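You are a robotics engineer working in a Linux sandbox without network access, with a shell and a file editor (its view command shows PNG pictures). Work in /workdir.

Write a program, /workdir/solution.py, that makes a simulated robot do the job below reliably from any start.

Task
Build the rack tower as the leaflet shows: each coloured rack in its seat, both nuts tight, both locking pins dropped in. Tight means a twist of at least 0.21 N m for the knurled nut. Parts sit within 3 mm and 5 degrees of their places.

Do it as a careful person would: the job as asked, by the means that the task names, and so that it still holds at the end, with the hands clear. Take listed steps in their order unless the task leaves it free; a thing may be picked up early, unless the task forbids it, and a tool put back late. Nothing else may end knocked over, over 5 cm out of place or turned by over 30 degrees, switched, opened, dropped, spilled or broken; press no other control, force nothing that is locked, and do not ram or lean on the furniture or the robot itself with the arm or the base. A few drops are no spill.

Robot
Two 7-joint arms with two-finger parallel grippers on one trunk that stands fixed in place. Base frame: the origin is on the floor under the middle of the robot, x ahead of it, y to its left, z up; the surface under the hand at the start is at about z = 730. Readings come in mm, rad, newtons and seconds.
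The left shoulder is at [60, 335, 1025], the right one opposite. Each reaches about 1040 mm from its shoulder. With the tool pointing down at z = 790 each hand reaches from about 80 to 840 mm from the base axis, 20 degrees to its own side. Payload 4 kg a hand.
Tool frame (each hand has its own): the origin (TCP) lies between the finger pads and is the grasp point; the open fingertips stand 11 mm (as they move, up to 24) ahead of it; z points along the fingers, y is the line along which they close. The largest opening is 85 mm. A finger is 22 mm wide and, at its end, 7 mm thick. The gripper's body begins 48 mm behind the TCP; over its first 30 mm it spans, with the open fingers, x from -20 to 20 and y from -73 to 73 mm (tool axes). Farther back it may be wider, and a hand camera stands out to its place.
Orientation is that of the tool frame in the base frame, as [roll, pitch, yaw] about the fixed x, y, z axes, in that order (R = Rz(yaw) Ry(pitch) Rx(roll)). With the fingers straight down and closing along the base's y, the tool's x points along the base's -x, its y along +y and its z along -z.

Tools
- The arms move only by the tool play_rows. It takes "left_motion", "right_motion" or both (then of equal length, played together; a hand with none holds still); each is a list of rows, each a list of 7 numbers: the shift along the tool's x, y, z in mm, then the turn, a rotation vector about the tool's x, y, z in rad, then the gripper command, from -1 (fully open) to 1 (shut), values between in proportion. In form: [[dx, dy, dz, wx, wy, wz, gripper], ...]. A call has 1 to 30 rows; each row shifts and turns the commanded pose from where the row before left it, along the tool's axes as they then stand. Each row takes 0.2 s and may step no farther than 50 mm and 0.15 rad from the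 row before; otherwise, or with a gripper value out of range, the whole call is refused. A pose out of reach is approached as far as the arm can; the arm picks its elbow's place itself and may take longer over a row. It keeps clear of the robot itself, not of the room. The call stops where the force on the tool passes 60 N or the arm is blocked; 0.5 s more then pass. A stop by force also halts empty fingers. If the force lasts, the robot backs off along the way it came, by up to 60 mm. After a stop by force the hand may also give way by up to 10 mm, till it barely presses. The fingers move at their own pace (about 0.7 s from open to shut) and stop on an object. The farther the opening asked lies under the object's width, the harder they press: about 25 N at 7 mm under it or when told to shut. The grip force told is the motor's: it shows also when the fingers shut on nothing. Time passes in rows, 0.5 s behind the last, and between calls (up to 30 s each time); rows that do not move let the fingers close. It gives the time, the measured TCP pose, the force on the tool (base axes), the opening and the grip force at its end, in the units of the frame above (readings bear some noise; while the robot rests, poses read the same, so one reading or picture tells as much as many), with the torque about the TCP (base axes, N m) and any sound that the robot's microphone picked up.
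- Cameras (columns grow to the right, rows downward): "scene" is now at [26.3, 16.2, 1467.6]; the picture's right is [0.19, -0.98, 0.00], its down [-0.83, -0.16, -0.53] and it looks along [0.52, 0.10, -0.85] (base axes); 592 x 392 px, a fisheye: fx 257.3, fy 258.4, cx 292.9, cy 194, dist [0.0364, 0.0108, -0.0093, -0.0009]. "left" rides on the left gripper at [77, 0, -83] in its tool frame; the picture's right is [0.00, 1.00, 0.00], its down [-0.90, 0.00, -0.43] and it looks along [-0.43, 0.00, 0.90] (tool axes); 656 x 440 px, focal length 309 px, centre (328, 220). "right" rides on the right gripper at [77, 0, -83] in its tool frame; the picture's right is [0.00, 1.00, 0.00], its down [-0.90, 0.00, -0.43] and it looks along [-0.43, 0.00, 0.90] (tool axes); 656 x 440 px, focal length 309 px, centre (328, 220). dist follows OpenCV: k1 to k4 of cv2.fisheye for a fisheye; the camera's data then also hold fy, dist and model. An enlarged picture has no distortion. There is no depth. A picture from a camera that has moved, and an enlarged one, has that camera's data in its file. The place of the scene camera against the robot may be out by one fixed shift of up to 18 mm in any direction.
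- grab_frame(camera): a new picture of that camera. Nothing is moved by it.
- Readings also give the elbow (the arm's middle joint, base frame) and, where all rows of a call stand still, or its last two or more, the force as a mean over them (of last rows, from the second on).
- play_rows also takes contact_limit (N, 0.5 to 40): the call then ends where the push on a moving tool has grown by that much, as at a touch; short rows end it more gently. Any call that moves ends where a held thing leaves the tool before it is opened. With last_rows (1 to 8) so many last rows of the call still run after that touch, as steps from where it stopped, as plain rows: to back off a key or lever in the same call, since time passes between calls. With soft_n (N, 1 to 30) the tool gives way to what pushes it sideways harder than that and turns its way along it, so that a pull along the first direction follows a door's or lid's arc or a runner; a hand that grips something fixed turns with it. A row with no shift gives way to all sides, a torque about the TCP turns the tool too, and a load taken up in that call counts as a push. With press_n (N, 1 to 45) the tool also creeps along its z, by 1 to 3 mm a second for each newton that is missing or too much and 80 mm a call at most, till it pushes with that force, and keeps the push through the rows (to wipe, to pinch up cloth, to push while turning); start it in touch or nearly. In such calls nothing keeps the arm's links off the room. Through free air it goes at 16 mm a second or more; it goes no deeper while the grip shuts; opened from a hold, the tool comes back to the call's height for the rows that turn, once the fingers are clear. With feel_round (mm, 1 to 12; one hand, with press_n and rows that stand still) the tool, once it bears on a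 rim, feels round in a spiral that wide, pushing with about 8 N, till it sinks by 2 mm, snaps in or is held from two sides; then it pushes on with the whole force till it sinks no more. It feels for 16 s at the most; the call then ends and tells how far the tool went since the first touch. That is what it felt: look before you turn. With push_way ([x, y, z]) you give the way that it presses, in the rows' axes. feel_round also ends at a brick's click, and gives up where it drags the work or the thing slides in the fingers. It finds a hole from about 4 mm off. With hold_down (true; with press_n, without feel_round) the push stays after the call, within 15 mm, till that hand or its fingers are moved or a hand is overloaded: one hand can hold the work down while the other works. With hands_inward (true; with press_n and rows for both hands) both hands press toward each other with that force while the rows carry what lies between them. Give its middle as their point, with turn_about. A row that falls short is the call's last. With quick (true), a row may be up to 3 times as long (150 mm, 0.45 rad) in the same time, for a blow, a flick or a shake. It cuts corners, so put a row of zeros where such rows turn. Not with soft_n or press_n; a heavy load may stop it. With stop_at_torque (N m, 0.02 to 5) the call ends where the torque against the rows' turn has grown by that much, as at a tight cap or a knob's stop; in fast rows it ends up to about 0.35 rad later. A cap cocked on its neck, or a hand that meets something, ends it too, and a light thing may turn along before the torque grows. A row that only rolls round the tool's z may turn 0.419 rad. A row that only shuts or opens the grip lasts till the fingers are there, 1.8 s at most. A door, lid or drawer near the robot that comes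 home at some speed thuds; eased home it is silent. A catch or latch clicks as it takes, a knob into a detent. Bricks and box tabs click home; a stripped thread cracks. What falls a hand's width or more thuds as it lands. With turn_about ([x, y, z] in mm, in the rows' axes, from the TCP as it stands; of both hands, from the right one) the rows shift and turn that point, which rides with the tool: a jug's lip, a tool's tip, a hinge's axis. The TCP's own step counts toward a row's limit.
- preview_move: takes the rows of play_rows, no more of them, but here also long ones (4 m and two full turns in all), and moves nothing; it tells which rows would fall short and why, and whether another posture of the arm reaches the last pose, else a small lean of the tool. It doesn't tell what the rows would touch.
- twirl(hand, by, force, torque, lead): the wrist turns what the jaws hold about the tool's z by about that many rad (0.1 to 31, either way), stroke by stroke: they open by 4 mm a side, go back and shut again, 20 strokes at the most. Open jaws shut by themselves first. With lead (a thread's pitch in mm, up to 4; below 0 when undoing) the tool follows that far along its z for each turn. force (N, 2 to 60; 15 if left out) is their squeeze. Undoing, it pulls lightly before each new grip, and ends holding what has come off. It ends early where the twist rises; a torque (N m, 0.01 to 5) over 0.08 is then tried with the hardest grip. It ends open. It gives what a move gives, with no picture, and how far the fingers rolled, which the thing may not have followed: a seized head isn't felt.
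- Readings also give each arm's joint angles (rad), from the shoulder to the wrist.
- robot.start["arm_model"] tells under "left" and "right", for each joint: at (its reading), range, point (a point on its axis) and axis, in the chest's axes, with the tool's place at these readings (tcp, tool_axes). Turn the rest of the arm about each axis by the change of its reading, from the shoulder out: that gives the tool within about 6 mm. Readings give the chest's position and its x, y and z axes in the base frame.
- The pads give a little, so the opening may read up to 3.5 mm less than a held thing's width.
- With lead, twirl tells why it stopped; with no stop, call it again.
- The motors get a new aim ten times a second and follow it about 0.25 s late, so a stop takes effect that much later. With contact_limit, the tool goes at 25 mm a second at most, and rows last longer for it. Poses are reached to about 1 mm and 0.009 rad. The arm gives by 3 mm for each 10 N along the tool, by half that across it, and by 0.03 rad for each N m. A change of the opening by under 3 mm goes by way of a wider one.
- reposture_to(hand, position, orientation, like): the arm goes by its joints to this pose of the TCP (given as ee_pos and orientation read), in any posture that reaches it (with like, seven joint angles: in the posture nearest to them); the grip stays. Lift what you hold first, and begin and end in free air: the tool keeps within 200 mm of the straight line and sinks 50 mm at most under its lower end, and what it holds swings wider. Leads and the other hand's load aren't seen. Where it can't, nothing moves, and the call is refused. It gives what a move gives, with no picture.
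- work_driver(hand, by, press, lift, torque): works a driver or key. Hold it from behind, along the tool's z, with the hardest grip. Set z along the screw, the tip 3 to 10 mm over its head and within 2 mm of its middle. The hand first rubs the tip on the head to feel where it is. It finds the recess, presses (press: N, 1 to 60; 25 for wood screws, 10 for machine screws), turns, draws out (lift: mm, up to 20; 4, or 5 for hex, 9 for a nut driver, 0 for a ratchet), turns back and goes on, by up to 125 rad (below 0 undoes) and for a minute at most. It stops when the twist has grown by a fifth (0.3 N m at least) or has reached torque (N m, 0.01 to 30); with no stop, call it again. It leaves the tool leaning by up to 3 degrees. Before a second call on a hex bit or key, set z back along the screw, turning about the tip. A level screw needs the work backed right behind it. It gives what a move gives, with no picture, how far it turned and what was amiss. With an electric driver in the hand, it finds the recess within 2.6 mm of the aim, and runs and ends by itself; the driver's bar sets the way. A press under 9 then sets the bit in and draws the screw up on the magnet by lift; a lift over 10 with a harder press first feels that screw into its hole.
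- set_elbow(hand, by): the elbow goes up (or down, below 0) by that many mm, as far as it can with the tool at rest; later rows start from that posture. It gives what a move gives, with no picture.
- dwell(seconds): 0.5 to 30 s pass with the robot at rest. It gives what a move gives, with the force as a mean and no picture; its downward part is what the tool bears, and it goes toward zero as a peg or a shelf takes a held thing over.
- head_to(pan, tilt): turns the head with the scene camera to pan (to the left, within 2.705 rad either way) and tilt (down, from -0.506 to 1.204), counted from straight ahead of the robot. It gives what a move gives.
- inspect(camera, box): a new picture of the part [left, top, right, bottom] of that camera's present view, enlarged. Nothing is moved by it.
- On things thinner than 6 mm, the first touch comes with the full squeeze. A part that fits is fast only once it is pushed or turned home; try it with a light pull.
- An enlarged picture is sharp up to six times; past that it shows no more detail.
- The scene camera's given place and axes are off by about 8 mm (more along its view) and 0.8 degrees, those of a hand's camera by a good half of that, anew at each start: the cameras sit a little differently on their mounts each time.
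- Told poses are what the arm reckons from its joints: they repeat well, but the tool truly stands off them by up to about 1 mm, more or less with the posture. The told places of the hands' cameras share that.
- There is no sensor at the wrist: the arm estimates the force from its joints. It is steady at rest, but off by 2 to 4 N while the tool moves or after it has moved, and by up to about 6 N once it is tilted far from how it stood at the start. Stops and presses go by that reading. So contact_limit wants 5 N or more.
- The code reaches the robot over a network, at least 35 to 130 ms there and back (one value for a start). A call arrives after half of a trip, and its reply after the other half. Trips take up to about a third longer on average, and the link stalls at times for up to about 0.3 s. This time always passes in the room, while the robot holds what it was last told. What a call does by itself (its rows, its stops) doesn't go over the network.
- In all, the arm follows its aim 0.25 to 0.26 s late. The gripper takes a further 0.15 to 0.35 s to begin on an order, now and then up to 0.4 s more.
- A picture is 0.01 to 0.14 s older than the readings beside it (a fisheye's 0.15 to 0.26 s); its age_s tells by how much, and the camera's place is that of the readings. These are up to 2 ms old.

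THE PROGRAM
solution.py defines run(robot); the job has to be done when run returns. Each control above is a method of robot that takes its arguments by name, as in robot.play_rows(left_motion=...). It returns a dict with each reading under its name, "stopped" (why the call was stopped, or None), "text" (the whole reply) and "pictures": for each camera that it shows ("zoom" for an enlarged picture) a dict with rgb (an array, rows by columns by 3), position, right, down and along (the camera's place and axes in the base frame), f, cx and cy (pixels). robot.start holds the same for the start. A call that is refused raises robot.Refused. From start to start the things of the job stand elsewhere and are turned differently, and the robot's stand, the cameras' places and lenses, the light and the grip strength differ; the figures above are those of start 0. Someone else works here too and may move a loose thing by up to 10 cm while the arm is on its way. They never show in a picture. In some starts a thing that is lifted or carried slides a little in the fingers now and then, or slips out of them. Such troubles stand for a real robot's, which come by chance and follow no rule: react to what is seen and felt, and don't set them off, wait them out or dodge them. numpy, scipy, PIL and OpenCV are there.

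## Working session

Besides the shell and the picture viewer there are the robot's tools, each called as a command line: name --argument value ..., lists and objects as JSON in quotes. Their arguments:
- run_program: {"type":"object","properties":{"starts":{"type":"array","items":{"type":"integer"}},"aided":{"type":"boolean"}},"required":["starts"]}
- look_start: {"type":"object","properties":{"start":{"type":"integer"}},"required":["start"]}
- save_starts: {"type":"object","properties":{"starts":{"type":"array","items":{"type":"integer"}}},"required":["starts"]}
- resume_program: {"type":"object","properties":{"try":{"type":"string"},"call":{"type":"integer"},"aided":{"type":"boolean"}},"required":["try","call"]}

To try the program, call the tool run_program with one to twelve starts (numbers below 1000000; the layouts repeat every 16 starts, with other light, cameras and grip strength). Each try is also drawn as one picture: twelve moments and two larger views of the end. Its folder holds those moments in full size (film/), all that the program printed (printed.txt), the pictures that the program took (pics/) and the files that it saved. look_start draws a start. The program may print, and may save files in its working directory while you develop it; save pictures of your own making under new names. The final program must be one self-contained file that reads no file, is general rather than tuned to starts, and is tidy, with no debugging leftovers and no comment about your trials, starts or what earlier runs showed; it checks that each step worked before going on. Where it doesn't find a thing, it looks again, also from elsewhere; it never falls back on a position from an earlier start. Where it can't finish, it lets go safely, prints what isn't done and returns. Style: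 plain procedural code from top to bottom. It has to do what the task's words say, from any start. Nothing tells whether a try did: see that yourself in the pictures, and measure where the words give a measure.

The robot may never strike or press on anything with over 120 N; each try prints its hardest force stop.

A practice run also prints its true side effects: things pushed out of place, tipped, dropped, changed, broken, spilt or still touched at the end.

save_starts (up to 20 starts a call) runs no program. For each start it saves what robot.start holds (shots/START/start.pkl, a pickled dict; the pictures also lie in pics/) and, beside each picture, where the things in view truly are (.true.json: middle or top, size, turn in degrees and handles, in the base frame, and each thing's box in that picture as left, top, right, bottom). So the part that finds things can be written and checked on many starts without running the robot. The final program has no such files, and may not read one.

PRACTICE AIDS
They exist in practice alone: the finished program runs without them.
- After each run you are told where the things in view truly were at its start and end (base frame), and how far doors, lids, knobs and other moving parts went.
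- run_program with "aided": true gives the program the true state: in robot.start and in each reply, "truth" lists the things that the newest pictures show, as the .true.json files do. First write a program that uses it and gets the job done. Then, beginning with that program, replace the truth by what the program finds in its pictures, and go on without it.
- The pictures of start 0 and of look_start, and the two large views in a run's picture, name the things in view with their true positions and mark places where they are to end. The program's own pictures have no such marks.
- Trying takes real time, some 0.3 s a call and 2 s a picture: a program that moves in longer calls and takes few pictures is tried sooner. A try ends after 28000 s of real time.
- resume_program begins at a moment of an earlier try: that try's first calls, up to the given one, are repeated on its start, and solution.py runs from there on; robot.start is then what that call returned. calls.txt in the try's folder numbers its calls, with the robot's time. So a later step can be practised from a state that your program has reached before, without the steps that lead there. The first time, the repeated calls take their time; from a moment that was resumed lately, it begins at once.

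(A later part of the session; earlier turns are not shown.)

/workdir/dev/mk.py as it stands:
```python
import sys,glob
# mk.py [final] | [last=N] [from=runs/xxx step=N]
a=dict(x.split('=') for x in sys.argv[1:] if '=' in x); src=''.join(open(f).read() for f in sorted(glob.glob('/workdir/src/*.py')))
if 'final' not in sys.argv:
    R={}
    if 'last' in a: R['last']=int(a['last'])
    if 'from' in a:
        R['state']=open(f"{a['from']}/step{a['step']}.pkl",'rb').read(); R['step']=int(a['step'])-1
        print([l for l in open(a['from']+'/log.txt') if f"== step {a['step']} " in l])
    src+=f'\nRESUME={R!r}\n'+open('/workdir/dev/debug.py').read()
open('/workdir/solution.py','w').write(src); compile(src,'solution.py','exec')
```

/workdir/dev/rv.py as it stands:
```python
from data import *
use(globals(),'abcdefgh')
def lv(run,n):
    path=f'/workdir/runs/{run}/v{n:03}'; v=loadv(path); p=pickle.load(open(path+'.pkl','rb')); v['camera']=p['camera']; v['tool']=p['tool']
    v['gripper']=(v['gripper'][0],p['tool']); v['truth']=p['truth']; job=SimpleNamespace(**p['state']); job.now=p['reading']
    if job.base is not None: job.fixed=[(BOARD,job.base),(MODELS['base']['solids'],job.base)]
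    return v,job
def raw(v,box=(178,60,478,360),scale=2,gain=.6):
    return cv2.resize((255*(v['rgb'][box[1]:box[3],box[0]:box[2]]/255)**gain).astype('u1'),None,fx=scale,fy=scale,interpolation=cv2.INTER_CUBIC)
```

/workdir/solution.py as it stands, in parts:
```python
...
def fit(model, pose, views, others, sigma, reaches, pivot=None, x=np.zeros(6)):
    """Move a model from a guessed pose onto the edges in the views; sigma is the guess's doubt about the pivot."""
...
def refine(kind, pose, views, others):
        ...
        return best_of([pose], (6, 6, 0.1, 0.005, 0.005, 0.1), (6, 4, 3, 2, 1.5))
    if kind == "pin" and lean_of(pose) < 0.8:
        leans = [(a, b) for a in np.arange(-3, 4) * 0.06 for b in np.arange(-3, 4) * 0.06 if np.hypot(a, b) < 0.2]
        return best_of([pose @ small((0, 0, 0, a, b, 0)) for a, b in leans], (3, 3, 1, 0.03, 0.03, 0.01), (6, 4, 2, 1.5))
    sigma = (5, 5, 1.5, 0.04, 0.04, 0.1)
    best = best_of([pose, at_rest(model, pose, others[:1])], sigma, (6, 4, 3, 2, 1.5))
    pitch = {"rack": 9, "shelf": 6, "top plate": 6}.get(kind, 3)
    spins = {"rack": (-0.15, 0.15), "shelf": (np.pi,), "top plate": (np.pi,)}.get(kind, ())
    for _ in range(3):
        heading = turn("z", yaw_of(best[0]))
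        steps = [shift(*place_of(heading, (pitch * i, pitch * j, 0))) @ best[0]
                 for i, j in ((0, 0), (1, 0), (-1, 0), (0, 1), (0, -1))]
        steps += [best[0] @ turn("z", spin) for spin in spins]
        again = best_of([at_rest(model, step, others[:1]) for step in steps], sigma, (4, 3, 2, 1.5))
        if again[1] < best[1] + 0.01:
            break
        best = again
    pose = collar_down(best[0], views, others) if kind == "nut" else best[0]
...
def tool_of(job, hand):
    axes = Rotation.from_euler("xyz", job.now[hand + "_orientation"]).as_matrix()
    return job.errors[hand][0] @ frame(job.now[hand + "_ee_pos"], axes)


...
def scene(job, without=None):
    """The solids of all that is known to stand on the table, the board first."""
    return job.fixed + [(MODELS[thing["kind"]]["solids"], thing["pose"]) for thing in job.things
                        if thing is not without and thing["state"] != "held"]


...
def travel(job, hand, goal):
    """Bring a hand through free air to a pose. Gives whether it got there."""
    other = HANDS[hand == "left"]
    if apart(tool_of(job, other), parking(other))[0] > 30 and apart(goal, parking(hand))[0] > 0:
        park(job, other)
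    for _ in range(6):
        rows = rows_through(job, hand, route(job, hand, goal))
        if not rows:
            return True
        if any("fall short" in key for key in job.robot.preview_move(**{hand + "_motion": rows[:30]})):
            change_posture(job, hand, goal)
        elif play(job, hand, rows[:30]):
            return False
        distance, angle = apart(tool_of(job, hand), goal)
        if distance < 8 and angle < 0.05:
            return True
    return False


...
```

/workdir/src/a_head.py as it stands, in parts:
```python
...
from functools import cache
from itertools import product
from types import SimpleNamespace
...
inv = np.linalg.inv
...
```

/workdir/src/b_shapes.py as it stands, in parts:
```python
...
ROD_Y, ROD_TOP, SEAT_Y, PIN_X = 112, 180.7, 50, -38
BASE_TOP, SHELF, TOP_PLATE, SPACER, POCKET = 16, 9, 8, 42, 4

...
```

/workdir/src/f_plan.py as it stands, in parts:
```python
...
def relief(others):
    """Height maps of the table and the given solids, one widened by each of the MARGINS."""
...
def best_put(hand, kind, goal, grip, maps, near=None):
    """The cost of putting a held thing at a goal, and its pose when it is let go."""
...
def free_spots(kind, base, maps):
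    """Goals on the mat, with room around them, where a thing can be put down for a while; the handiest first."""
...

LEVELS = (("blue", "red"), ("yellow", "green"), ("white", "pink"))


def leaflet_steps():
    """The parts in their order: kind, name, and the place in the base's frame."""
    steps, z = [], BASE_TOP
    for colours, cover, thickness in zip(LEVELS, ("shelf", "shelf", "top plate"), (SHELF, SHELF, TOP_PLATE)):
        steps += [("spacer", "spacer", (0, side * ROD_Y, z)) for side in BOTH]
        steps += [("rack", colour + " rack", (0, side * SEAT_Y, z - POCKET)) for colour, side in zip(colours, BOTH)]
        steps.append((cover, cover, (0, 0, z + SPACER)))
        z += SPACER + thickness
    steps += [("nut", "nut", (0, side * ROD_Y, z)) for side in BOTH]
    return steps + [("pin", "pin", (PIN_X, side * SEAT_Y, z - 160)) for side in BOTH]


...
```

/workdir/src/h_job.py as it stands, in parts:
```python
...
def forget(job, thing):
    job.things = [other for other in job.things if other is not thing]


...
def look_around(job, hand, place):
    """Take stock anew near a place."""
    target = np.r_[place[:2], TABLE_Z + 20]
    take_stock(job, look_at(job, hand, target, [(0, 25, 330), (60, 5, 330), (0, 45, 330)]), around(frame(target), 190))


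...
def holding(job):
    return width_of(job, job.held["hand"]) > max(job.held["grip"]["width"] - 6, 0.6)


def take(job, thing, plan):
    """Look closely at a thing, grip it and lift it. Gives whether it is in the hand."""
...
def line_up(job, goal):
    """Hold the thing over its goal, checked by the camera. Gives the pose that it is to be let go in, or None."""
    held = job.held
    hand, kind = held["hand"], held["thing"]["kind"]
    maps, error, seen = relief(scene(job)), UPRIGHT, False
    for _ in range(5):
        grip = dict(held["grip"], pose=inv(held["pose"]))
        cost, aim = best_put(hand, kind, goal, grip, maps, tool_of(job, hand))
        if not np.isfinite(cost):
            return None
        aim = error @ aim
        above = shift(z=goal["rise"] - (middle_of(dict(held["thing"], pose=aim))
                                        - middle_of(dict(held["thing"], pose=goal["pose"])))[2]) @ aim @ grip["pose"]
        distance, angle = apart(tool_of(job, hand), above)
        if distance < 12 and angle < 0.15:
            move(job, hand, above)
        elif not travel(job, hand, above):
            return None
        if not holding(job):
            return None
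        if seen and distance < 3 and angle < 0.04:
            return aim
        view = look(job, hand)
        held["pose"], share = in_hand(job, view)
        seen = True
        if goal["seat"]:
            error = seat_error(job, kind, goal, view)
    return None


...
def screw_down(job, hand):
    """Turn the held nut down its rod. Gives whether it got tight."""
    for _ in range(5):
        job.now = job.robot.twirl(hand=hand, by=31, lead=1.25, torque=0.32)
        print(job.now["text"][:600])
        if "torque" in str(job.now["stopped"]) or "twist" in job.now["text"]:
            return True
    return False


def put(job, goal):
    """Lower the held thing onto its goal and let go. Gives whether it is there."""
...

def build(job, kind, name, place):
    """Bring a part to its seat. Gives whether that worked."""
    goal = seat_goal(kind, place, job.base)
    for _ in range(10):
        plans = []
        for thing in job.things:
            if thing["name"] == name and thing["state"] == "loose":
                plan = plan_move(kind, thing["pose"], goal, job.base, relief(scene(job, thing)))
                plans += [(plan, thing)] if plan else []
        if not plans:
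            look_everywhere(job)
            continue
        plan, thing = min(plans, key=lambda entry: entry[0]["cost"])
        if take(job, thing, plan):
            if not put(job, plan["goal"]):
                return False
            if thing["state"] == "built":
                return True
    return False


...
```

```bash
cd /workdir; python3 - <<'E'
s=open('src/b_shapes.py').read()
s=s.replace("BASE_TOP, SHELF, TOP_PLATE, SPACER, POCKET = 16, 9, 8, 42, 4","BASE_TOP, SHELF, TOP_PLATE, SPACER = 16, 9, 8, 42\nPOCKETS = (6, 4, 4)")
open('src/b_shapes.py','w').write(s)
s=open('src/f_plan.py').read()
s=s.replace('''    for colours, cover, thickness in zip(LEVELS, ("shelf", "shelf", "top plate"), (SHELF, SHELF, TOP_PLATE)):''','''    for colours, pocket, (cover, thickness) in zip(LEVELS, POCKETS, COVERS):''').replace("z - POCKET)","z - pocket)").replace('''("white", "pink"))
''','''("white", "pink"))
COVERS = (("shelf", SHELF), ("shelf", SHELF), ("top plate", TOP_PLATE))
''')
open('src/f_plan.py','w').write(s)
s=open('src/h_job.py').read()
s=s.replace('''        if take(job, thing, plan):
            if not put(job, plan["goal"]):
                return False
            if thing["state"] == "built":
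                return True
    return False
''','''        if take(job, thing, plan) and not put(job, plan["goal"]) and not set_aside(job):
            return False
        if thing["state"] == "built":
            return True
    return False
''')
s=s.replace('''def build(job''','''def set_aside(job):
    """Free the hand: put the held thing on a free spot, or look for it if it has slipped out."""
    hand, thing = job.held["hand"], job.held["thing"]
    maps = relief(scene(job))
    grip = dict(job.held["grip"], pose=inv(job.held["pose"]))
    spots = (spot for spot in free_spots(thing["kind"], job.base, maps)
             if best_put(hand, thing["kind"], spot, grip, maps)[0] < 4)
    for spot in islice(spots, 3):
        if holding(job) and put(job, spot):
            return True
    if holding(job):
        return False
    forget(job, thing)
    job.held = None
    look_around(job, hand, tool_of(job, hand)[:3, 3])
    return True


def build(job''')
s=s.replace('''        print(job.now["text"][:600])
''','')
s=s.replace('''    for _ in range(5):
        job.now = job.robot.twirl''','''    for _ in range(3):
        job.now = job.robot.twirl''')
s=s.replace("    for _ in range(10):\n        plans","    for _ in range(6):\n        plans")
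open('src/h_job.py','w').write(s)
s=open('src/a_head.py').read()
s=s.replace("import product","import islice, product")
open('src/a_head.py','w').write(s)
E
python3 dev/mk.py
```

```text
(no output)
```

run_program --starts '[0,1,3,5,9,10,11,14]' --aided true

```text
start 0: the program ran to its end; ended at 818 s after 555 calls; force stops 0; side effects: tower nut is still touched; picture: runs/012_start0/film.png
truly, at the start (base frame, mm): blue half rack middle [728.0, -249.0, 756.0], turned -172.0 degrees; tower spacer middle [580.0, -94.0, 759.0], turned -138.0 degrees; red half rack middle [345.0, -109.0, 758.0], turned 65.0 degrees; tower spacer middle [389.0, 65.0, 759.0], turned 82.0 degrees; tower shelf middle [431.0, 370.0, 763.0], turned -90.0 degrees; yellow half rack middle [672.0, -137.0, 760.0], turned -167.0 degrees; tower spacer middle [315.0, 43.0, 751.0], turned -97.0 degrees; green half rack middle [468.0, -242.0, 760.0], turned 59.0 degrees; tower spacer middle [329.0, 304.0, 751.0], turned -10.0 degrees; tower shelf middle [536.0, 370.0, 763.0], turned -90.0 degrees; white half rack middle [602.0, -236.0, 760.0], turned -113.0 degrees; tower spacer middle [450.0, 50.0, 759.0], turned -32.0 degrees; pink half rack middle [540.0, -423.0, 752.0], turned -10.0 degrees; tower spacer middle [624.0, 237.0, 759.0], turned -40.0 degrees; tower top plate middle [676.0, 442.0, 766.0], turned 108.0 degrees; locking pin middle [594.0, -326.0, 831.0], turned -90.0 degrees
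truly, at the end (base frame, mm): blue half rack middle [570.0, 130.0, 770.0], turned -90.0 degrees; red half rack middle [570.0, 29.0, 770.0], turned 90.0 degrees; tower shelf middle [560.0, 80.0, 864.0], turned -90.0 degrees; yellow half rack middle [569.0, 130.0, 821.0], turned -90.0 degrees; green half rack middle [569.0, 30.0, 821.0], turned 90.0 degrees; tower shelf middle [560.0, 81.0, 813.0], turned -90.0 degrees; white half rack middle [568.0, 130.0, 872.0], turned 90.0 degrees; pink half rack middle [570.0, 30.0, 872.0], turned -90.0 degrees; tower top plate middle [562.0, 80.0, 918.0], turned -90.0 degrees; locking pin middle [594.0, -326.0, 831.0], turned -90.0 degrees; locking pin middle [654.0, -326.0, 831.0], turned -90.0 degrees; knurled nut middle [336.0, 233.0, 739.0], turned 179.0 degrees; knurled nut middle [570.0, 192.0, 941.0], turned -73.0 degrees; tower foot middle [570.0, 80.0, 829.0], turned -90.0 degrees; tower parts board middle [525.0, 80.0, 756.0], turned -90.0 degrees; leaflet middle [860.0, 53.0, 863.0], turned -92.0 degrees
Not done: ('nut', 'nut', (0, 112, 168))

start 1: the program ran to its end; ended at 477 s after 314 calls; force stops 0; side effects: tower rack yellow is still touched; picture: runs/012_start1/film.png
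truly, at the start (base frame, mm): blue half rack middle [730.0, -275.0, 752.0], turned -61.0 degrees; tower spacer middle [422.0, 366.0, 759.0], turned -21.0 degrees; red half rack middle [459.0, -131.0, 760.0], turned -153.0 degrees; tower spacer middle [380.0, 466.0, 759.0], turned -5.0 degrees; tower shelf middle [300.0, 412.0, 754.0], turned 87.0 degrees; yellow half rack middle [585.0, -120.0, 760.0], turned -90.0 degrees; tower spacer middle [264.0, 211.0, 751.0], turned -3.0 degrees; green half rack middle [440.0, -266.0, 760.0], turned -114.0 degrees; tower spacer middle [636.0, -30.0, 759.0], turned -139.0 degrees; tower shelf middle [486.0, 370.0, 763.0], turned -90.0 degrees; white half rack middle [585.0, -235.0, 760.0], turned -90.0 degrees; tower spacer middle [352.0, 155.0, 759.0], turned 158.0 degrees; pink half rack middle [325.0, -228.0, 760.0], turned -92.0 degrees; tower spacer middle [638.0, -297.0, 759.0], turned -9.0 degrees; tower top plate middle [591.0, 370.0, 766.0], turned -90.0 degrees; locking pin middle [544.0, -326.0, 831.0], turned -90.0 degrees
truly, at the end (base frame, mm): blue half rack middle [520.0, 129.0, 770.0], turned -90.0 degrees; red half rack middle [520.0, 31.0, 770.0], turned 90.0 degrees; tower shelf middle [300.0, 412.0, 754.0], turned 87.0 degrees; yellow half rack middle [521.0, 130.0, 849.0], turned 90.0 degrees; tower spacer middle [264.0, 211.0, 751.0], turned -3.0 degrees; green half rack middle [440.0, -266.0, 760.0], turned -114.0 degrees; tower spacer middle [520.0, 191.0, 826.0], turned -139.0 degrees; tower shelf middle [511.0, 79.0, 813.0], turned -90.0 degrees; white half rack middle [585.0, -235.0, 760.0], turned -90.0 degrees; tower spacer middle [520.0, -32.0, 826.0], turned 143.0 degrees; pink half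 rack middle [325.0, -228.0, 760.0], turned -92.0 degrees; tower spacer middle [638.0, -297.0, 759.0], turned -9.0 degrees; tower top plate middle [591.0, 370.0, 766.0], turned -90.0 degrees; locking pin middle [544.0, -326.0, 831.0], turned -90.0 degrees; locking pin middle [604.0, -326.0, 831.0], turned -90.0 degrees; knurled nut middle [324.0, -110.0, 747.0], turned 166.0 degrees
Not done: ('rack', 'yellow rack', (0, 50, 63))

start 3: the program ran to its end; ended at 696 s after 454 calls; force stops 0; side effects: tower spacer is still touched; picture: runs/012_start3/film.png
truly, at the start (base frame, mm): blue half rack middle [324.0, -34.0, 760.0], turned -123.0 degrees; tower spacer middle [511.0, -31.0, 759.0], turned -8.0 degrees; red half rack middle [508.0, -387.0, 752.0], turned -80.0 degrees; tower spacer middle [312.0, 128.0, 759.0], turned -173.0 degrees; tower shelf middle [381.0, 420.0, 763.0], turned -90.0 degrees; yellow half rack middle [748.0, -188.0, 752.0], turned 11.0 degrees; tower spacer middle [269.0, 355.0, 751.0], turned 134.0 degrees; green half rack middle [298.0, -171.0, 758.0], turned -57.0 degrees; tower spacer middle [677.0, 36.0, 740.0], turned 87.0 degrees; tower shelf middle [486.0, 420.0, 763.0], turned -90.0 degrees; white half rack middle [533.0, -127.0, 760.0], turned -17.0 degrees; tower spacer middle [352.0, 236.0, 759.0], turned -26.0 degrees; pink half rack middle [405.0, -128.0, 760.0], turned 171.0 degrees; tower spacer middle [619.0, -39.0, 759.0], turned 64.0 degrees; tower top plate middle [643.0, 488.0, 762.0], turned -80.0 degrees; locking pin middle [544.0, -276.0, 831.0], turned -90.0 degrees
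truly, at the end (base frame, mm): blue half rack middle [519.0, 179.0, 770.0], turned -90.0 degrees; tower spacer middle [520.0, 243.0, 877.0], turned -128.0 degrees; red half rack middle [520.0, 81.0, 770.0], turned 90.0 degrees; tower spacer middle [520.0, 18.0, 826.0], turned -95.0 degrees; tower shelf middle [511.0, 130.0, 864.0], turned -90.0 degrees; yellow half rack middle [520.0, 181.0, 821.0], turned 91.0 degrees; green half rack middle [520.0, 80.0, 821.0], turned 90.0 degrees; tower spacer middle [463.0, -44.0, 781.0], turned 96.0 degrees; tower shelf middle [511.0, 130.0, 813.0], turned -90.0 degrees; white half rack middle [533.0, -127.0, 760.0], turned -17.0 degrees; tower spacer middle [520.0, 19.0, 775.0], turned -72.0 degrees; pink half rack middle [405.0, -128.0, 760.0], turned 171.0 degrees; tower top plate middle [644.0, 488.0, 762.0], turned -80.0 degrees; locking pin middle [544.0, -276.0, 831.0], turned -90.0 degrees; locking pin middle [604.0, -276.0, 831.0], turned -90.0 degrees; knurled nut middle [285.0, 277.0, 739.0], turned -101.0 degrees
Not done: ('spacer', 'spacer', (0, -112, 118))

start 5: the program ran to its end; ended at 1398 s after 684 calls; force stops 0; side effects: none; picture: runs/012_start5/film.png
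truly, at the start (base frame, mm): blue half rack middle [768.0, -257.0, 757.0], turned 109.0 degrees; tower spacer middle [557.0, -116.0, 759.0], turned -116.0 degrees; red half rack middle [632.0, -271.0, 760.0], turned -179.0 degrees; tower spacer middle [761.0, 88.0, 751.0], turned -2.0 degrees; tower shelf middle [481.0, 370.0, 763.0], turned -90.0 degrees; yellow half rack middle [696.0, -145.0, 760.0], turned -126.0 degrees; tower spacer middle [700.0, -38.0, 759.0], turned -43.0 degrees; green half rack middle [388.0, -113.0, 757.0], turned 69.0 degrees; tower spacer middle [370.0, 191.0, 751.0], turned -151.0 degrees; tower shelf middle [586.0, 370.0, 763.0], turned -90.0 degrees; white half rack middle [490.0, -265.0, 760.0], turned -49.0 degrees; tower spacer middle [717.0, 44.0, 759.0], turned -106.0 degrees; pink half rack middle [495.0, -120.0, 760.0], turned -90.0 degrees; tower spacer middle [385.0, -34.0, 751.0], turned -31.0 degrees; tower top plate middle [691.0, 370.0, 766.0], turned -90.0 degrees; locking pin middle [644.0, -326.0, 831.0], turned -90.0 degrees
truly, at the end (base frame, mm): blue half rack middle [620.0, 130.0, 770.0], turned -90.0 degrees; red half rack middle [621.0, 31.0, 770.0], turned 90.0 degrees; tower spacer middle [619.0, 192.0, 826.0], turned -4.0 degrees; tower shelf middle [612.0, 80.0, 813.0], turned -90.0 degrees; yellow half rack middle [620.0, 130.0, 821.0], turned -89.0 degrees; green half rack middle [621.0, 30.0, 821.0], turned 90.0 degrees; tower spacer middle [621.0, 192.0, 775.0], turned 117.0 degrees; tower shelf middle [612.0, 80.0, 864.0], turned -90.0 degrees; white half rack middle [621.0, 129.0, 872.0], turned 90.0 degrees; tower spacer middle [620.0, -32.0, 775.0], turned -74.0 degrees; pink half rack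 middle [621.0, 29.0, 872.0], turned -90.0 degrees; tower top plate middle [611.0, 80.0, 918.0], turned -90.0 degrees; locking pin middle [582.0, 130.0, 835.0], turned -75.0 degrees; locking pin middle [583.0, 29.0, 835.0], turned 1.0 degrees; knurled nut middle [620.0, -32.0, 915.0], turned 115.0 degrees; knurled nut middle [620.0, 192.0, 915.0], turned -101.0 degrees

start 9: the program ran to its end; ended at 877 s after 667 calls; force stops 0; side effects: none; picture: runs/012_start9/film.png
truly, at the start (base frame, mm): blue half rack middle [677.0, -186.0, 760.0], turned -5.0 degrees; tower spacer middle [434.0, 118.0, 751.0], turned -94.0 degrees; red half rack middle [640.0, -70.0, 760.0], turned -90.0 degrees; tower spacer middle [809.0, 317.0, 751.0], turned 167.0 degrees; tower shelf middle [531.0, 420.0, 763.0], turned -90.0 degrees; yellow half rack middle [457.0, -15.0, 760.0], turned 175.0 degrees; tower spacer middle [728.0, -88.0, 759.0], turned -121.0 degrees; green half rack middle [573.0, -242.0, 760.0], turned 51.0 degrees; tower spacer middle [469.0, -141.0, 759.0], turned -44.0 degrees; tower shelf middle [636.0, 420.0, 763.0], turned -90.0 degrees; white half rack middle [826.0, -152.0, 756.0], turned -77.0 degrees; tower spacer middle [472.0, 256.0, 759.0], turned -52.0 degrees; pink half rack middle [530.0, 126.0, 760.0], turned 84.0 degrees; tower spacer middle [788.0, 112.0, 759.0], turned 82.0 degrees; tower top plate middle [832.0, 480.0, 761.0], turned 161.0 degrees; locking pin middle [694.0, -274.0, 831.0], turned -90.0 degrees
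truly, at the end (base frame, mm): blue half rack middle [671.0, 180.0, 770.0], turned 90.0 degrees; tower spacer middle [670.0, 242.0, 877.0], turned 86.0 degrees; red half rack middle [670.0, 80.0, 770.0], turned 90.0 degrees; tower shelf middle [661.0, 131.0, 813.0], turned -90.0 degrees; yellow half rack middle [671.0, 181.0, 821.0], turned 90.0 degrees; green half rack middle [669.0, 81.0, 821.0], turned -90.0 degrees; tower spacer middle [670.0, 19.0, 877.0], turned -60.0 degrees; tower shelf middle [661.0, 130.0, 864.0], turned -90.0 degrees; white half rack middle [826.0, -152.0, 756.0], turned -77.0 degrees; pink half rack middle [530.0, 126.0, 760.0], turned 84.0 degrees; tower top plate middle [832.0, 480.0, 761.0], turned 161.0 degrees; locking pin middle [693.0, -274.0, 831.0], turned -90.0 degrees; locking pin middle [754.0, -274.0, 831.0], turned -90.0 degrees
Not done: ('rack', 'white rack', (0, 50, 114))

start 10: the program ran to its end; ended at 1480 s after 809 calls; force stops 0; side effects: none; picture: runs/012_start10/film.png
truly, at the start (base frame, mm): blue half rack middle [482.0, -386.0, 760.0], turned -165.0 degrees; tower spacer middle [767.0, -100.0, 740.0], turned -94.0 degrees; red half rack middle [590.0, -170.0, 760.0], turned -90.0 degrees; tower spacer middle [508.0, 256.0, 759.0], turned -160.0 degrees; tower shelf middle [417.0, 263.0, 755.0], turned -93.0 degrees; yellow half rack middle [685.0, -170.0, 760.0], turned -90.0 degrees; tower spacer middle [394.0, -218.0, 751.0], turned -178.0 degrees; green half rack middle [620.0, -262.0, 760.0], turned -177.0 degrees; tower spacer middle [379.0, 16.0, 751.0], turned -49.0 degrees; tower shelf middle [586.0, 320.0, 763.0], turned -90.0 degrees; white half rack middle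 [724.0, -304.0, 760.0], turned -157.0 degrees; tower spacer middle [490.0, -198.0, 759.0], turned 81.0 degrees; pink half rack middle [427.0, -88.0, 760.0], turned 33.0 degrees; tower spacer middle [595.0, -373.0, 759.0], turned -53.0 degrees; tower top plate middle [785.0, 349.0, 756.0], turned -151.0 degrees; locking pin middle [644.0, -376.0, 831.0], turned -90.0 degrees
truly, at the end (base frame, mm): blue half rack middle [620.0, 80.0, 770.0], turned 90.0 degrees; red half rack middle [621.0, -19.0, 770.0], turned 90.0 degrees; tower shelf middle [611.0, 30.0, 864.0], turned -90.0 degrees; yellow half rack middle [620.0, 79.0, 821.0], turned 90.0 degrees; tower spacer middle [621.0, -82.0, 775.0], turned -154.0 degrees; green half rack middle [620.0, -21.0, 821.0], turned -90.0 degrees; tower shelf middle [611.0, 29.0, 813.0], turned -90.0 degrees; white half rack middle [620.0, 80.0, 872.0], turned -90.0 degrees; pink half rack middle [621.0, -20.0, 872.0], turned -90.0 degrees; tower top plate middle [612.0, 30.0, 918.0], turned -90.0 degrees; locking pin middle [582.0, 81.0, 835.0], turned -75.0 degrees; locking pin middle [739.0, -208.0, 740.0], turned 155.0 degrees; knurled nut middle [620.0, 142.0, 915.0], turned -165.0 degrees; knurled nut middle [620.0, -82.0, 915.0], turned -14.0 degrees
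Not done: ('pin', 'pin', (-38, -50, 8))

start 11: the program ran to its end; ended at 498 s after 297 calls; force stops 0; side effects: tower rack green is still touched; picture: runs/012_start11/film.png
truly, at the start (base frame, mm): blue half rack middle [403.0, -277.0, 759.0], turned 174.0 degrees; tower spacer middle [382.0, 334.0, 740.0], turned 90.0 degrees; red half rack middle [544.0, -191.0, 760.0], turned -91.0 degrees; tower spacer middle [728.0, -35.0, 759.0], turned 57.0 degrees; tower shelf middle [481.0, 320.0, 763.0], turned -90.0 degrees; yellow half rack middle [863.0, -333.0, 752.0], turned 25.0 degrees; tower spacer middle [444.0, 124.0, 759.0], turned -114.0 degrees; green half rack middle [568.0, -387.0, 760.0], turned 44.0 degrees; tower spacer middle [379.0, 32.0, 740.0], turned 98.0 degrees; tower shelf middle [586.0, 320.0, 763.0], turned -90.0 degrees; white half rack middle [430.0, -361.0, 760.0], turned -168.0 degrees; tower spacer middle [737.0, -163.0, 759.0], turned 70.0 degrees; pink half rack middle [398.0, -55.0, 758.0], turned -17.0 degrees; tower spacer middle [475.0, -269.0, 759.0], turned 66.0 degrees; tower top plate middle [739.0, 385.0, 762.0], turned -92.0 degrees; locking pin middle [644.0, -376.0, 831.0], turned -90.0 degrees
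truly, at the end (base frame, mm): blue half rack middle [620.0, 81.0, 770.0], turned 90.0 degrees; tower spacer middle [382.0, 334.0, 740.0], turned 90.0 degrees; red half rack middle [620.0, -20.0, 770.0], turned -90.0 degrees; tower shelf middle [481.0, 320.0, 763.0], turned -90.0 degrees; yellow half rack middle [620.0, 79.0, 821.0], turned 90.0 degrees; green half rack middle [620.0, -20.0, 849.0], turned -90.0 degrees; tower spacer middle [379.0, 32.0, 740.0], turned 98.0 degrees; tower shelf middle [611.0, 30.0, 813.0], turned -90.0 degrees; white half rack middle [430.0, -361.0, 760.0], turned -168.0 degrees; tower spacer middle [619.0, 142.0, 826.0], turned 86.0 degrees; pink half rack middle [398.0, -55.0, 758.0], turned -17.0 degrees; tower spacer middle [619.0, -82.0, 826.0], turned 82.0 degrees; tower top plate middle [739.0, 385.0, 762.0], turned -92.0 degrees; locking pin middle [644.0, -376.0, 831.0], turned -90.0 degrees; locking pin middle [704.0, -376.0, 831.0], turned -90.0 degrees; knurled nut middle [368.0, 196.0, 739.0], turned -13.0 degrees
Not done: ('rack', 'green rack', (0, -50, 63))

start 14: the program ran to its end; ended at 281 s after 175 calls; force stops 0; side effects: tower rack red is still touched; picture: runs/012_start14/film.png
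truly, at the start (base frame, mm): blue half rack middle [415.0, -8.0, 760.0], turned -97.0 degrees; tower spacer middle [732.0, 185.0, 759.0], turned 16.0 degrees; red half rack middle [590.0, -74.0, 760.0], turned 22.0 degrees; tower spacer middle [370.0, 327.0, 751.0], turned -156.0 degrees; tower shelf middle [462.0, 526.0, 763.0], turned 86.0 degrees; yellow half rack middle [789.0, -160.0, 755.0], turned 154.0 degrees; tower spacer middle [373.0, 260.0, 751.0], turned -103.0 degrees; green half rack middle [420.0, -200.0, 760.0], turned -107.0 degrees; tower spacer middle [702.0, 23.0, 759.0], turned -159.0 degrees; tower shelf middle [586.0, 470.0, 763.0], turned -90.0 degrees; white half rack middle [576.0, -193.0, 760.0], turned -53.0 degrees; tower spacer middle [779.0, -83.0, 740.0], turned -97.0 degrees; pink half rack middle [495.0, -20.0, 760.0], turned -90.0 degrees; tower spacer middle [421.0, 226.0, 759.0], turned -178.0 degrees; tower top plate middle [691.0, 470.0, 766.0], turned -90.0 degrees; locking pin middle [644.0, -226.0, 831.0], turned -90.0 degrees
truly, at the end (base frame, mm): blue half rack middle [620.0, 230.0, 770.0], turned -90.0 degrees; tower spacer middle [621.0, 68.0, 775.0], turned 17.0 degrees; red half rack middle [542.0, 30.0, 1235.0], turned 159.0 degrees; tower spacer middle [370.0, 327.0, 751.0], turned -156.0 degrees; tower shelf middle [461.0, 526.0, 763.0], turned 86.0 degrees; yellow half rack middle [789.0, -160.0, 755.0], turned 154.0 degrees; tower spacer middle [620.0, 293.0, 775.0], turned -103.0 degrees; green half rack middle [420.0, -200.0, 760.0], turned -107.0 degrees; tower spacer middle [702.0, 23.0, 759.0], turned -159.0 degrees; tower shelf middle [586.0, 470.0, 763.0], turned -90.0 degrees; white half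 rack middle [576.0, -193.0, 760.0], turned -53.0 degrees; tower spacer middle [779.0, -83.0, 740.0], turned -97.0 degrees; pink half rack middle [495.0, -20.0, 760.0], turned -90.0 degrees; tower spacer middle [421.0, 226.0, 759.0], turned -178.0 degrees; tower top plate middle [691.0, 470.0, 766.0], turned -90.0 degrees; locking pin middle [644.0, -226.0, 831.0], turned -90.0 degrees
                                    ^^^^^^^^^^^^^^^^^^^^^^^^^^^^^^^^^^^^^^^^^^^^^^^^^^^^^^^^^^^^^^^^^^^^^^^^
                                     like=posture(hand, goal).tolist())
                                     ^^^^^^^^^^^^^^^^^^^^^^^^^^^^^^^^^^
  File "solution.py", line 1449, in f
    try: o = getattr(s.r, k)(**kw)
             ~~~~~~~~~~~~~~~^^^^^^
           ~~~~~~~~~~~~^^
Refused: it found no way there; nothing moved
```

```bash
cd /workdir; for d in runs/012*; do echo $d $(grep -c . $d/log.txt) $(grep '== step' $d/log.txt | tail -1) $(tail -1 $d/log.txt); done
```

```text
runs/012_start0 248 797 == step 16 call 542 ('nut', 'nut', (0, 112, 168)) 818 END cpu 124 calls 555 views 108
runs/012_start1 119 459 == step 8 call 303 ('rack', 'yellow rack', (0, 50, 63)) 477 END cpu 98 calls 314 views 64
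runs/012_start10 255 1133 == step 19 call 497 ('pin', 'pin', (-38, -50, 8)) 1480 END cpu 146 calls 809 views 162
runs/012_start11 116 470 == step 9 call 282 ('rack', 'green rack', (0, -50, 63)) 498 END cpu 98 calls 297 views 55
runs/012_start14 91 _log(f'== step {_S.step} call {_S.calls}', step); pickle.dump(_state(job), open(f'step{_S.step}.pkl', 'wb')); return _build(job, *step) 281 END cpu 85 calls 174 views 36
runs/012_start3 202 597 == step 12 call 386 ('spacer', 'spacer', (0, -112, 118)) 696 END cpu 106 calls 454 views 85
runs/012_start5 314 1361 == step 19 call 660 ('pin', 'pin', (-38, -50, 8)) 1398 END cpu 119 calls 684 views 127
runs/012_start9 175 559 == step 13 call 357 ('rack', 'white rack', (0, 50, 114)) 877 END cpu 113 calls 667 views 140
```

```bash
cd /workdir; cat > dev/lg.sh <<'E'
#!/bin/bash
# lg.sh run fromstep [tostep]
awk -v a=$2 -v b=${3:-99} '/== step/{s=$4} s+0>=a && s+0<=b' /workdir/runs/$1/log.txt | sed -E 's/ +/ /g; s/\[ /[/g; s/ \]/]/g; s/stopped in row ([0-9]+) \((left|right) hand\): the force on the tool changed.*/TOUCH/; s/play_rows \{.contact_limit.: ([0-9]+)\}/c\1/; s/-0\.([] ])/0\1/g; s/([0-9])\.([] ])/\1\2/g' | cut -c1-${W:-170}
E
chmod +x dev/lg.sh; W=420 dev/lg.sh 012_start5 16 | awk 'NR<=75'
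```

```text
770 == step 16 call 493 ('nut', 'nut', (0, 112, 168))
770 take nut [385 37 730] left cost 0.0 lean [0 0 0] seat
781 v94 track nut [385 37 730] [0.8 0.3 0 0 0 0] sup 0.42 true[3 0 5] tilt 90
795 STOCK 3 views 1s {}
795 took False w 85.0
795 take nut [558 -183 737] left cost 0.7 lean [0 0 0] seat
802 v98 track nut [558 -183 737] [-0.6 0 0 0 0 0] sup 0.72 
802 #516 c12 F [0.3 2.2 1.6] w 49.3 
807 took True w 30.1
812 v99 in_hand [2 0 -1.1 0 -1.9 0] sup 0.63 0.3s true[-232 -157 -197] tilt 90
812 seat [-0.32 0.33 0]
814 v100 in_hand [-0.3 0 -0.3 0 0 0] sup 0.57 0.3s true[-232 -155 -195] tilt 90
814 seat [-0.37 0.2 0]
816 #527 c10 F [0.6 1.4 2.2] w 30.1 TOUCH
818 left 8.2 off [0.3 0.6 8.2 0.2 -0.2 0]
818 #528 twirl {'hand': 'left', 'by': 31, 'lead': 1.25, 'torque': 0.32} F [2.3 1.1 0.2] w 44.4 
818 TEXT fingers rolled: 17.104 | strokes: 6
884 #529 twirl {'hand': 'left', 'by': 31, 'lead': 1.25, 'torque': 0.32} F [0.8 0.7 0.5] w 44.8 
884 TEXT fingers rolled: 12.566 | strokes: 5
944 #530 twirl {'hand': 'left', 'by': 31, 'lead': 1.25, 'torque': 0.32} F [0.5 0.8 0.3] w 44.1 the twist at the wrist rose to the torque asked for
944 TEXT fingers rolled: 8.308 | strokes: 5 | stopped: the twist at the wrist rose to the torque asked for
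1001 v101 track nut [621 192 905] [-0.8 -0.7 0 0 0 0] sup 0.43 true[-231 -155 -170] tilt 90
1001 == step 17 call 534 ('nut', 'nut', (0, -112, 168))
1001 take nut [399 38 745] right cost 4.4 lean [0 -50 0] relay [461 30 737]
1013 v102 track nut [399 38 745] [-1.8 0.6 0 -3.4 -0.2 -0.7] sup 0.54 
1013 #541 c12 F [2 -0.8 2.3] w 45.1 
1019 took True w 29.7
1028 v103 in_hand [2.4 0.1 -1.1 0 -1.7 0] sup 0.40 0.3s true[1 0 -1] tilt 0
1035 v104 in_hand [-1.3 0.1 1.8 0 0.3 0] sup 0.62 0.3s true[0 0 1] tilt 89
1036 #555 c10 F [0.4 -0.1 2.2] w 29.7 
1038 left -0.3 off [0.7 -0.1 -0.3 -0.1 -0.1 0.2]
1042 v105 track nut [461 19 752] [1 0.8 -0.2 0.2 -9.2 1.9] sup 0.62 
1042 take nut [462 20 752] left cost 4.3 lean [0 -50 0] relay [461 30 737]
1053 v106 track nut [462 20 752] [-0.5 -0.5 0 -0.1 3.4 -1.2] sup 0.59 
1053 #566 c12 F [0.8 0.4 0.3] w 45.8 
1059 took True w 30.1
1065 v107 in_hand [0.2 -0.1 -2.1 0 -2.3 0] sup 0.41 0.3s 
1073 v108 in_hand [0.1 0 0.1 0 0 0] sup 0.62 0.3s 
1075 #578 c10 F [0.6 -0.4 3.5] w 30.1 TOUCH
1078 left 1.0 off [-0.4 -0.2 1 0.1 0.2 -0.1]
1081 v109 track nut [461 19 752] [-1.4 -1 -0.2 0.1 -9.2 0.7] sup 0.61 
1081 take nut [459 18 752] left cost 4.3 lean [0 -50 0] relay [461 30 737]
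1084 v110 track nut [459 18 752] [-0.2 -0.2 0 0 3.4 -0.5] sup 0.65 
1084 #587 c12 F [-0.6 0.8 1.2] w 45.5 
1090 took True w 29.7
1096 v111 in_hand [-0.5 -0.1 -0.6 0 -0.3 0] sup 0.35 0.3s 
1097 #595 c10 F [1.6 0.7 2.2] w 29.7 
1099 left -0.1 off [-0.8 -0.1 -0.1 0.2 0.4 -0.3]
1102 v112 track nut [461 30 737] [-1.5 -1.9 0 0 0 0] sup 0.37 
1102 take nut [459 28 737] right cost 0.0 lean [0 0 0] seat
1115 v113 track nut [459 28 737] [0.1 1.6 0 0 0 0] sup 0.54 true[0 -1 1] tilt 0
1115 #606 c12 F [0.5 0.7 1.3] w 49.7 
1121 took True w 29.7
1126 v114 in_hand [-0.7 0 -1 0 -0.3 0] sup 0.45 0.4s 
1126 seat [0.06 0.6 0]
1127 #614 c10 F [0.7 0.2 1.2] w 29.7 TOUCH
1129 left 8.1 off [0 -0.6 8.1 0.3 -0.1 0.2]
1129 #615 twirl {'hand': 'right', 'by': 31, 'lead': 1.25, 'torque': 0.32} F [0.9 0.2 1.6] w 44.1 
1129 TEXT fingers rolled: 17.802 | strokes: 6
1195 #616 twirl {'hand': 'right', 'by': 31, 'lead': 1.25, 'torque': 0.32} F [0.7 0.1 0] w 44.1 
1195 TEXT fingers rolled: 12.741 | strokes: 5
1256 #617 twirl {'hand': 'right', 'by': 31, 'lead': 1.25, 'torque': 0.32} F [1.2 -0.1 0.7] w 44.1 the twist at the wrist rose to the torque asked for
1256 TEXT fingers rolled: 7.4 | strokes: 5 | stopped: the twist at the wrist rose to the torque asked for
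1311 v115 track nut [621 -32 905] [-0.8 -1.2 0 0 0 0] sup 0.59 true[0 1 1] tilt 0
1311 == step 18 call 621 ('pin', 'pin', (-38, 50, 8))
1311 take pin [706 -324 743] right cost 0.2 lean [0 -24 0] seat
1315 v116 track pin [706 -324 743] [-1.7 -1.6 0 -0.2 0 -0.5] sup 0.33 true[1 1 -1] tilt 1
1326 STOCK 3 views 1s {}
1326 took False w 85.0
1326 take pin [646 -325 743] right cost 0.2 lean [0 -24 0] seat
1331 v120 track pin [646 -325 743] [-0.6 1 0 0.7 0.1 3.2] sup 0.62 true[-1 1 -1] tilt 1
1331 #642 c12 F [1 -1.1 3.3] w 35.7 
1337 took True w 16.1
1343 v121 in_hand [0.4 0.2 0.9 -0.1 -1.6 -0.1] sup 0.77 0.5s true[2 0 0] tilt 0
1343 seat [0.92 -0.79 0]
```

```bash
cd /workdir; dev/lg.sh 012_start5 18 | tail -18; echo; echo S0; dev/lg.sh 012_start0 16; echo S1;  dev/lg.sh 012_start1 8; echo S11; dev/lg.sh 012_start11 9; echo S14; dev/lg.sh 012_start14 4 | head -14
```

```text
1349 v122 in_hand [-0.1 0.1 -0.1 0 -0.1 0] sup 0.79 0.0s true[0 1 -1] tilt 1
1349 seat [0.78 -0.54 0]
1350 #656 c10 F [1.1 -1.6 5.8] w 16.1 
1358 left 0.2 off [-0.6 0.4 0.2 0.1 -0.1 0]
1361 v123 track pin [583 130 745] [0.3 -0.7 0 0 0 0] sup 0.70 true[-1 0 0] tilt 0
1361 == step 19 call 660 ('pin', 'pin', (-38, -50, 8))
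1361 take pin [708 -324 742] right cost 0.0 lean [0 -12 0] seat
1366 v124 track pin [708 -324 742] [-1.2 -0.4 0 0 0 -0.2] sup 0.73 true[-1 1 0] tilt 1
1366 #665 c12 F [1 -0.2 0.6] w 35.7 
1372 took True w 16.1
1377 v125 in_hand [-0.1 0.3 0 -0.2 0 0] sup 0.78 0.0s true[0 0 1] tilt 0
1377 seat [1.14 -0.35 0]
1380 v126 in_hand [0 0.2 0 -0.1 -0.2 0] sup 0.86 0.0s true[0 0 1] tilt 0
1380 seat [0.89 -0.44 0]
1380 #676 c10 F [-0.8 -0.4 5.2] w 16.1 
1388 left -0.0 off [0.4 -1 0 -0.1 -0.1 0.1]
1391 v127 track pin [583 30 745] [1.2 -1.4 0 0 0 0] sup 0.63 true[-1 0 0] tilt 0
1398 END cpu 119 calls 684 views 127

S0
797 == step 16 call 542 ('nut', 'nut', (0, 112, 168))
797 take nut [400 173 738] left cost 0.0 lean [0 0 0] seat
807 v107 track nut [400 173 738] [-0.4 -0.2 0 0 0 0] sup 0.47 
807 #549 c12 F [0.8 1.3 0.1] w 49.1 
814 took True w 30.0
818 v108 in_hand [0.6 -0.1 -2.3 0 -2.4 0] sup 0.57 0.3s 
818 seat [0.5 0.08 0]
818 END cpu 124 calls 555 views 108
S1
459 == step 8 call 303 ('rack', 'yellow rack', (0, 50, 63))
459 take yellow rack [585 -120 737] right cost 0.1 lean [-9 9 90] seat
463 v63 track yellow rack [585 -120 737] [-0.6 -0.4 0 0 0 0.1] sup 0.87 true[1 1 1] tilt 0
463 #308 c12 F [0.2 0.2 -0.3] w 74.8 
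469 took True w 52.8
477 v64 in_hand [-3.7 0 -6.6 0 16.3 0] sup 0.65 0.7s true[0 -5 -6] tilt 1
477 seat [-0.05 -0.89 0]
477 END cpu 98 calls 314 views 64
S11
470 == step 9 call 282 ('rack', 'green rack', (0, -50, 63))
470 take green rack [568 -387 737] right cost 0.1 lean [-9 9 90] seat
480 v54 track green rack [568 -387 737] [0.3 1.2 0 0 0 -0.2] sup 0.78 true[0 -1 1] tilt 0
480 #289 c12 F [-0.8 0.8 0.7] w 75.2 
487 took True w 52.8
498 v55 in_hand [-5 0 -7.2 0 12.3 0] sup 0.54 0.7s true[0 5 -6] tilt 0
498 seat [0.64 -0.96 0]
498 END cpu 98 calls 297 views 55
S14
232 == step 4 call 144 ('rack', 'red rack', (0, -50, 10))
232 take red rack [590 -75 737] left cost 0.1 lean [-9 9 90] seat
237 v32 track red rack [590 -75 737] [0.2 0.9 0 0 0 0] sup 0.83 true[0 0 1] tilt 0
237 #149 c12 F [1.6 -2.8 1.7] w 75.2 
243 took True w 45.9
243 #153 play_rows {} F [1.8 -1.2 -1.4] w 0.0 stopped in row 28 (left hand): the held thing left the tool; the commanded pose is now the measured one heard: thud
250 travel left False [620 133 801] [-13.1 -59.7 169.9 5.2 -12.4 -82.5] [0.48 0.74 0.2 1.01 -0.23 1.37 -0.41]
262 STOCK 3 views 1s {}
262 take red rack [637 -32 737] left cost 0.3 lean [-9 9 90] seat
271 v36 track red rack [637 -32 737] [0.6 -0.3 0 0 0 0] sup 0.84 true[0 1 1] tilt 0
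271 #170 c12 F [2 -1.5 -0.6] w 74.9 
278 took True w 52.8
278 PREVIEW left hand would fall short: row 16, 17, 18, 19, 20, 21, 22, 23, 24, 25, 26, 27, 28 (row 16: joint 7 at its end (1 is at the shoulder); short by 15.0 mm and 0.
281 REFUSED reposture_to it found no way there; nothing moved
```

```bash
cd /workdir; echo S3; dev/lg.sh 012_start3 12; echo S9; dev/lg.sh 012_start9 13 | head -12; echo S10;  dev/lg.sh 012_start10 19 | head -30; grep -h -E "PREVIEW|REFUSED" runs/012*/log.txt | cut -c1-260 | head
```

```text
S3
597 == step 12 call 386 ('spacer', 'spacer', (0, -112, 118))
597 take spacer [657 38 740] left cost 4.7 lean [0 68 0] relay [440 -45 746]
609 v75 track spacer [699 35 740] [-0.1 0.2 0 11.5 -0.6 0.4] sup 0.57 true[-1 0 0] tilt 90
609 #393 c12 F [0.8 -0.7 0.8] w 36.0 
615 took True w 19.9
619 v76 in_hand [0.7 -0.2 -0.8 0 1.2 -0.1] sup 0.77 0.3s true[-1 -1 -1] tilt 89
621 #401 c10 F [-0.4 1.8 2.3] w 19.9 TOUCH
623 left 2.0 off [-1 0.1 2 0 -0.1 0.1]
626 v77 track spacer [440 -45 746] [-1.2 1.2 -0.4 13.3 0 0.3] sup 0.57 true[-1 -1 2] tilt 90
626 take spacer [439 -43 746] right cost 1.5 lean [0 -68 0] seat
641 v78 track spacer [481 -43 746] [-1.1 -1.3 0 -11.6 0 -0.4] sup 0.73 true[0 0 2] tilt 90
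641 #414 c12 F [0.5 0.8 0.1] w 40.3 
646 took True w 19.9
653 v79 in_hand [0.2 -0.1 -0.8 0 -2.3 0] sup 0.61 0.3s true[-1 1 -1] tilt 180
653 seat [1.19 -0.28 0]
655 v80 in_hand [0.2 0 -0.7 0 0.7 0] sup 0.59 0.3s true[-2 1 -1] tilt 177
655 seat [0.65 -0.05 0]
656 #425 c10 F [-0.8 1 -0.1] w 19.9 TOUCH
658 left 50.1 off [-0.1 -0.7 50.1 -0.1 0.4 0.1]
661 v81 in_hand [0.5 0 -0.7 0 -0.6 0] sup 0.61 0.3s true[-2 2 -2] tilt 179
661 seat [1.03 -0.17 0]
671 v82 in_hand [-0.1 0 -0.1 0 0 0] sup 0.63 0.3s true[0 1 1] tilt 179
671 seat [-0.09 -1.03 0]
672 #435 c10 F [-1.1 2.6 0.3] w 19.9 TOUCH
674 left 62.8 off [-0.4 -0.3 62.8 0.2 -0.2 -0.5]
676 v83 in_hand [0.2 -0.2 -0.3 0 -1.3 0] sup 0.67 0.3s true[0 1 1] tilt 180
676 seat [0.06 0.47 0]
678 #441 c10 F [-1.4 1.6 1.9] w 19.9 TOUCH
679 left 65.1 off [0.1 0.9 65.1 0 -0.5 0]
682 v84 in_hand [0.1 0 0 0 0 0] sup 0.64 0.3s true[0 1 1] tilt 179
682 seat [0 -0.68 0]
683 #447 c10 F [-0.3 1.2 0.7] w 19.9 TOUCH
685 left 64.2 off [0.4 -0.4 64.2 0 -0.1 -0.3]
696 v85 in_hand [0.4 0.1 -1 0 -1.3 0] sup 0.73 0.3s true[3 0 -1] tilt 89
696 END cpu 106 calls 454 views 85
S9
559 == step 13 call 357 ('rack', 'white rack', (0, 50, 114))
608 STOCK 12 views 1s {}
633 travel left True [324 470 1033] [-0.6 -0.8 -0.9 -0.1 0.1 0] [-2.56 0.45 -2.19 2.17 0.27 0.86 0.27]
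640 travel right True [324 -80 1033] [0.5 -0.3 -1.9 -0.3 0.1 -0.3] [0.15 0.05 -0.93 1.98 0.49 0.99 -1.32]
661 STOCK 12 views 1s {}
688 travel left True [324 470 1033] [-0.1 0.2 0.7 0 0.1 -0.1] [-2.55 0.46 -2.19 2.16 0.28 0.87 0.25]
691 travel left True [330 520 1120] [0.7 0.5 -0.7 -0.2 -0.2 0.1] [-1.73 0.2 -1.32 1.56 0.18 1.53 0.06]
696 travel right True [324 -80 1033] [0 -0.4 -0.4 0.1 0.3 -0.2] [-0.09 0.07 -1.19 1.97 0.51 1 -1.34]
715 travel right True [324 -370 1033] [0.6 -0.9 -0.3 -0.2 0.1 -0.1] [-2.1 0.59 -2.41 2.25 0.62 1 -0.58]
716 STOCK 12 views 1s {}
743 travel left True [324 470 1033] [-0.2 1.1 0.4 -0.1 0.1 -0.2] [-2.56 0.45 -2.18 2.16 0.27 0.87 0.27]
746 travel left True [330 520 1120] [0.6 0 -0.2 0.1 -0.1 0.1] [-1.74 0.2 -1.33 1.56 0.19 1.54 0.04]
S10
1133 == step 19 call 497 ('pin', 'pin', (-38, -50, 8))
1186 STOCK 12 views 10s {'pin': 1}
1223 travel left True [324 470 1033] [-0.8 -1 -0.3 0.1 -0.2 0.2] [-2.58 0.45 -2.2 2.17 0.26 0.86 0.27]
1226 travel left True [330 520 1120] [-0.2 0.1 0.4 0.1 -0.3 0.1] [-1.72 0.17 -1.28 1.56 0.16 1.53 0.08]
1251 STOCK 12 views 10s {}
1285 travel left True [324 470 1033] [0.1 -0.4 0.1 0 0.1 0] [-2.56 0.45 -2.19 2.16 0.28 0.87 0.25]
1289 travel left True [330 520 1120] [0 1 0.1 -0.3 -0.2 0] [-1.73 0.19 -1.31 1.55 0.18 1.54 0.07]
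1292 travel right True [324 -80 1033] [0 0.2 -0.6 -0.4 -0.2 0.1] [0.12 0.04 -0.97 1.98 0.5 1 -1.32]
1311 STOCK 12 views 2s {}
1339 travel left True [324 470 1033] [-0.1 0.7 0.3 0.1 0 -0.2] [-2.55 0.46 -2.18 2.16 0.28 0.87 0.26]
1343 travel left True [330 520 1120] [0.1 0.7 0.2 0.1 0 0] [-1.72 0.2 -1.33 1.55 0.19 1.54 0.05]
1347 travel right True [324 -80 1033] [-0.8 0.4 1.1 0 0.1 -0.1] [-0.07 0.06 -1.17 1.97 0.51 1.01 -1.34]
1367 travel right True [324 -370 1033] [0.4 -0.7 0.6 0 0.2 0.1] [-2.09 0.59 -2.41 2.25 0.61 1.01 -0.58]
1368 STOCK 12 views 2s {}
1396 travel left True [324 470 1033] [-0.4 -0.4 0 0 0.1 0] [-2.57 0.45 -2.19 2.17 0.27 0.86 0.26]
1399 travel left True [330 520 1120] [0 0.4 0.4 -0.2 -0.1 0.1] [-1.71 0.18 -1.29 1.55 0.17 1.54 0.07]
1403 travel right True [324 -80 1033] [1.3 -0.8 -0.3 -0.3 0 -0.2] [-0.18 0.12 -1.33 1.97 0.58 1.04 -1.41]
1423 travel right True [324 -370 1033] [-0.1 -0.2 -0.9 0.3 0.1 0] [-2.03 0.62 -2.4 2.26 0.65 1.04 -0.64]
1424 STOCK 12 views 2s {}
1454 travel left True [324 470 1033] [-0.3 -0.8 0.3 0.2 0 0.1] [-2.56 0.45 -2.2 2.17 0.28 0.86 0.24]
1457 travel left True [330 520 1120] [0 -0.2 0.1 0.1 -0.1 -0.1] [-1.75 0.21 -1.35 1.56 0.2 1.54 0.04]
1460 travel right True [324 -80 1033] [-0.5 -0.2 0 0 -0.1 -0.1] [-0.2 0.1 -1.34 1.97 0.57 1.03 -1.4]
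1478 travel right True [324 -370 1033] [-0.6 -0.4 0.4 0.1 -0.3 0] [-2.04 0.62 -2.41 2.26 0.66 1.04 -0.64]
1480 STOCK 12 views 2s {}
1480 END cpu 146 calls 809 views 162
278 PREVIEW left hand would fall short: row 16, 17, 18, 19, 20, 21, 22, 23, 24, 25, 26, 27, 28 (row 16: joint 7 at its end (1 is at the shoulder); short by 15.0 mm and 0.087 rad; another posture of the arm reaches the last pose)
281 REFUSED reposture_to it found no way there; nothing moved
```

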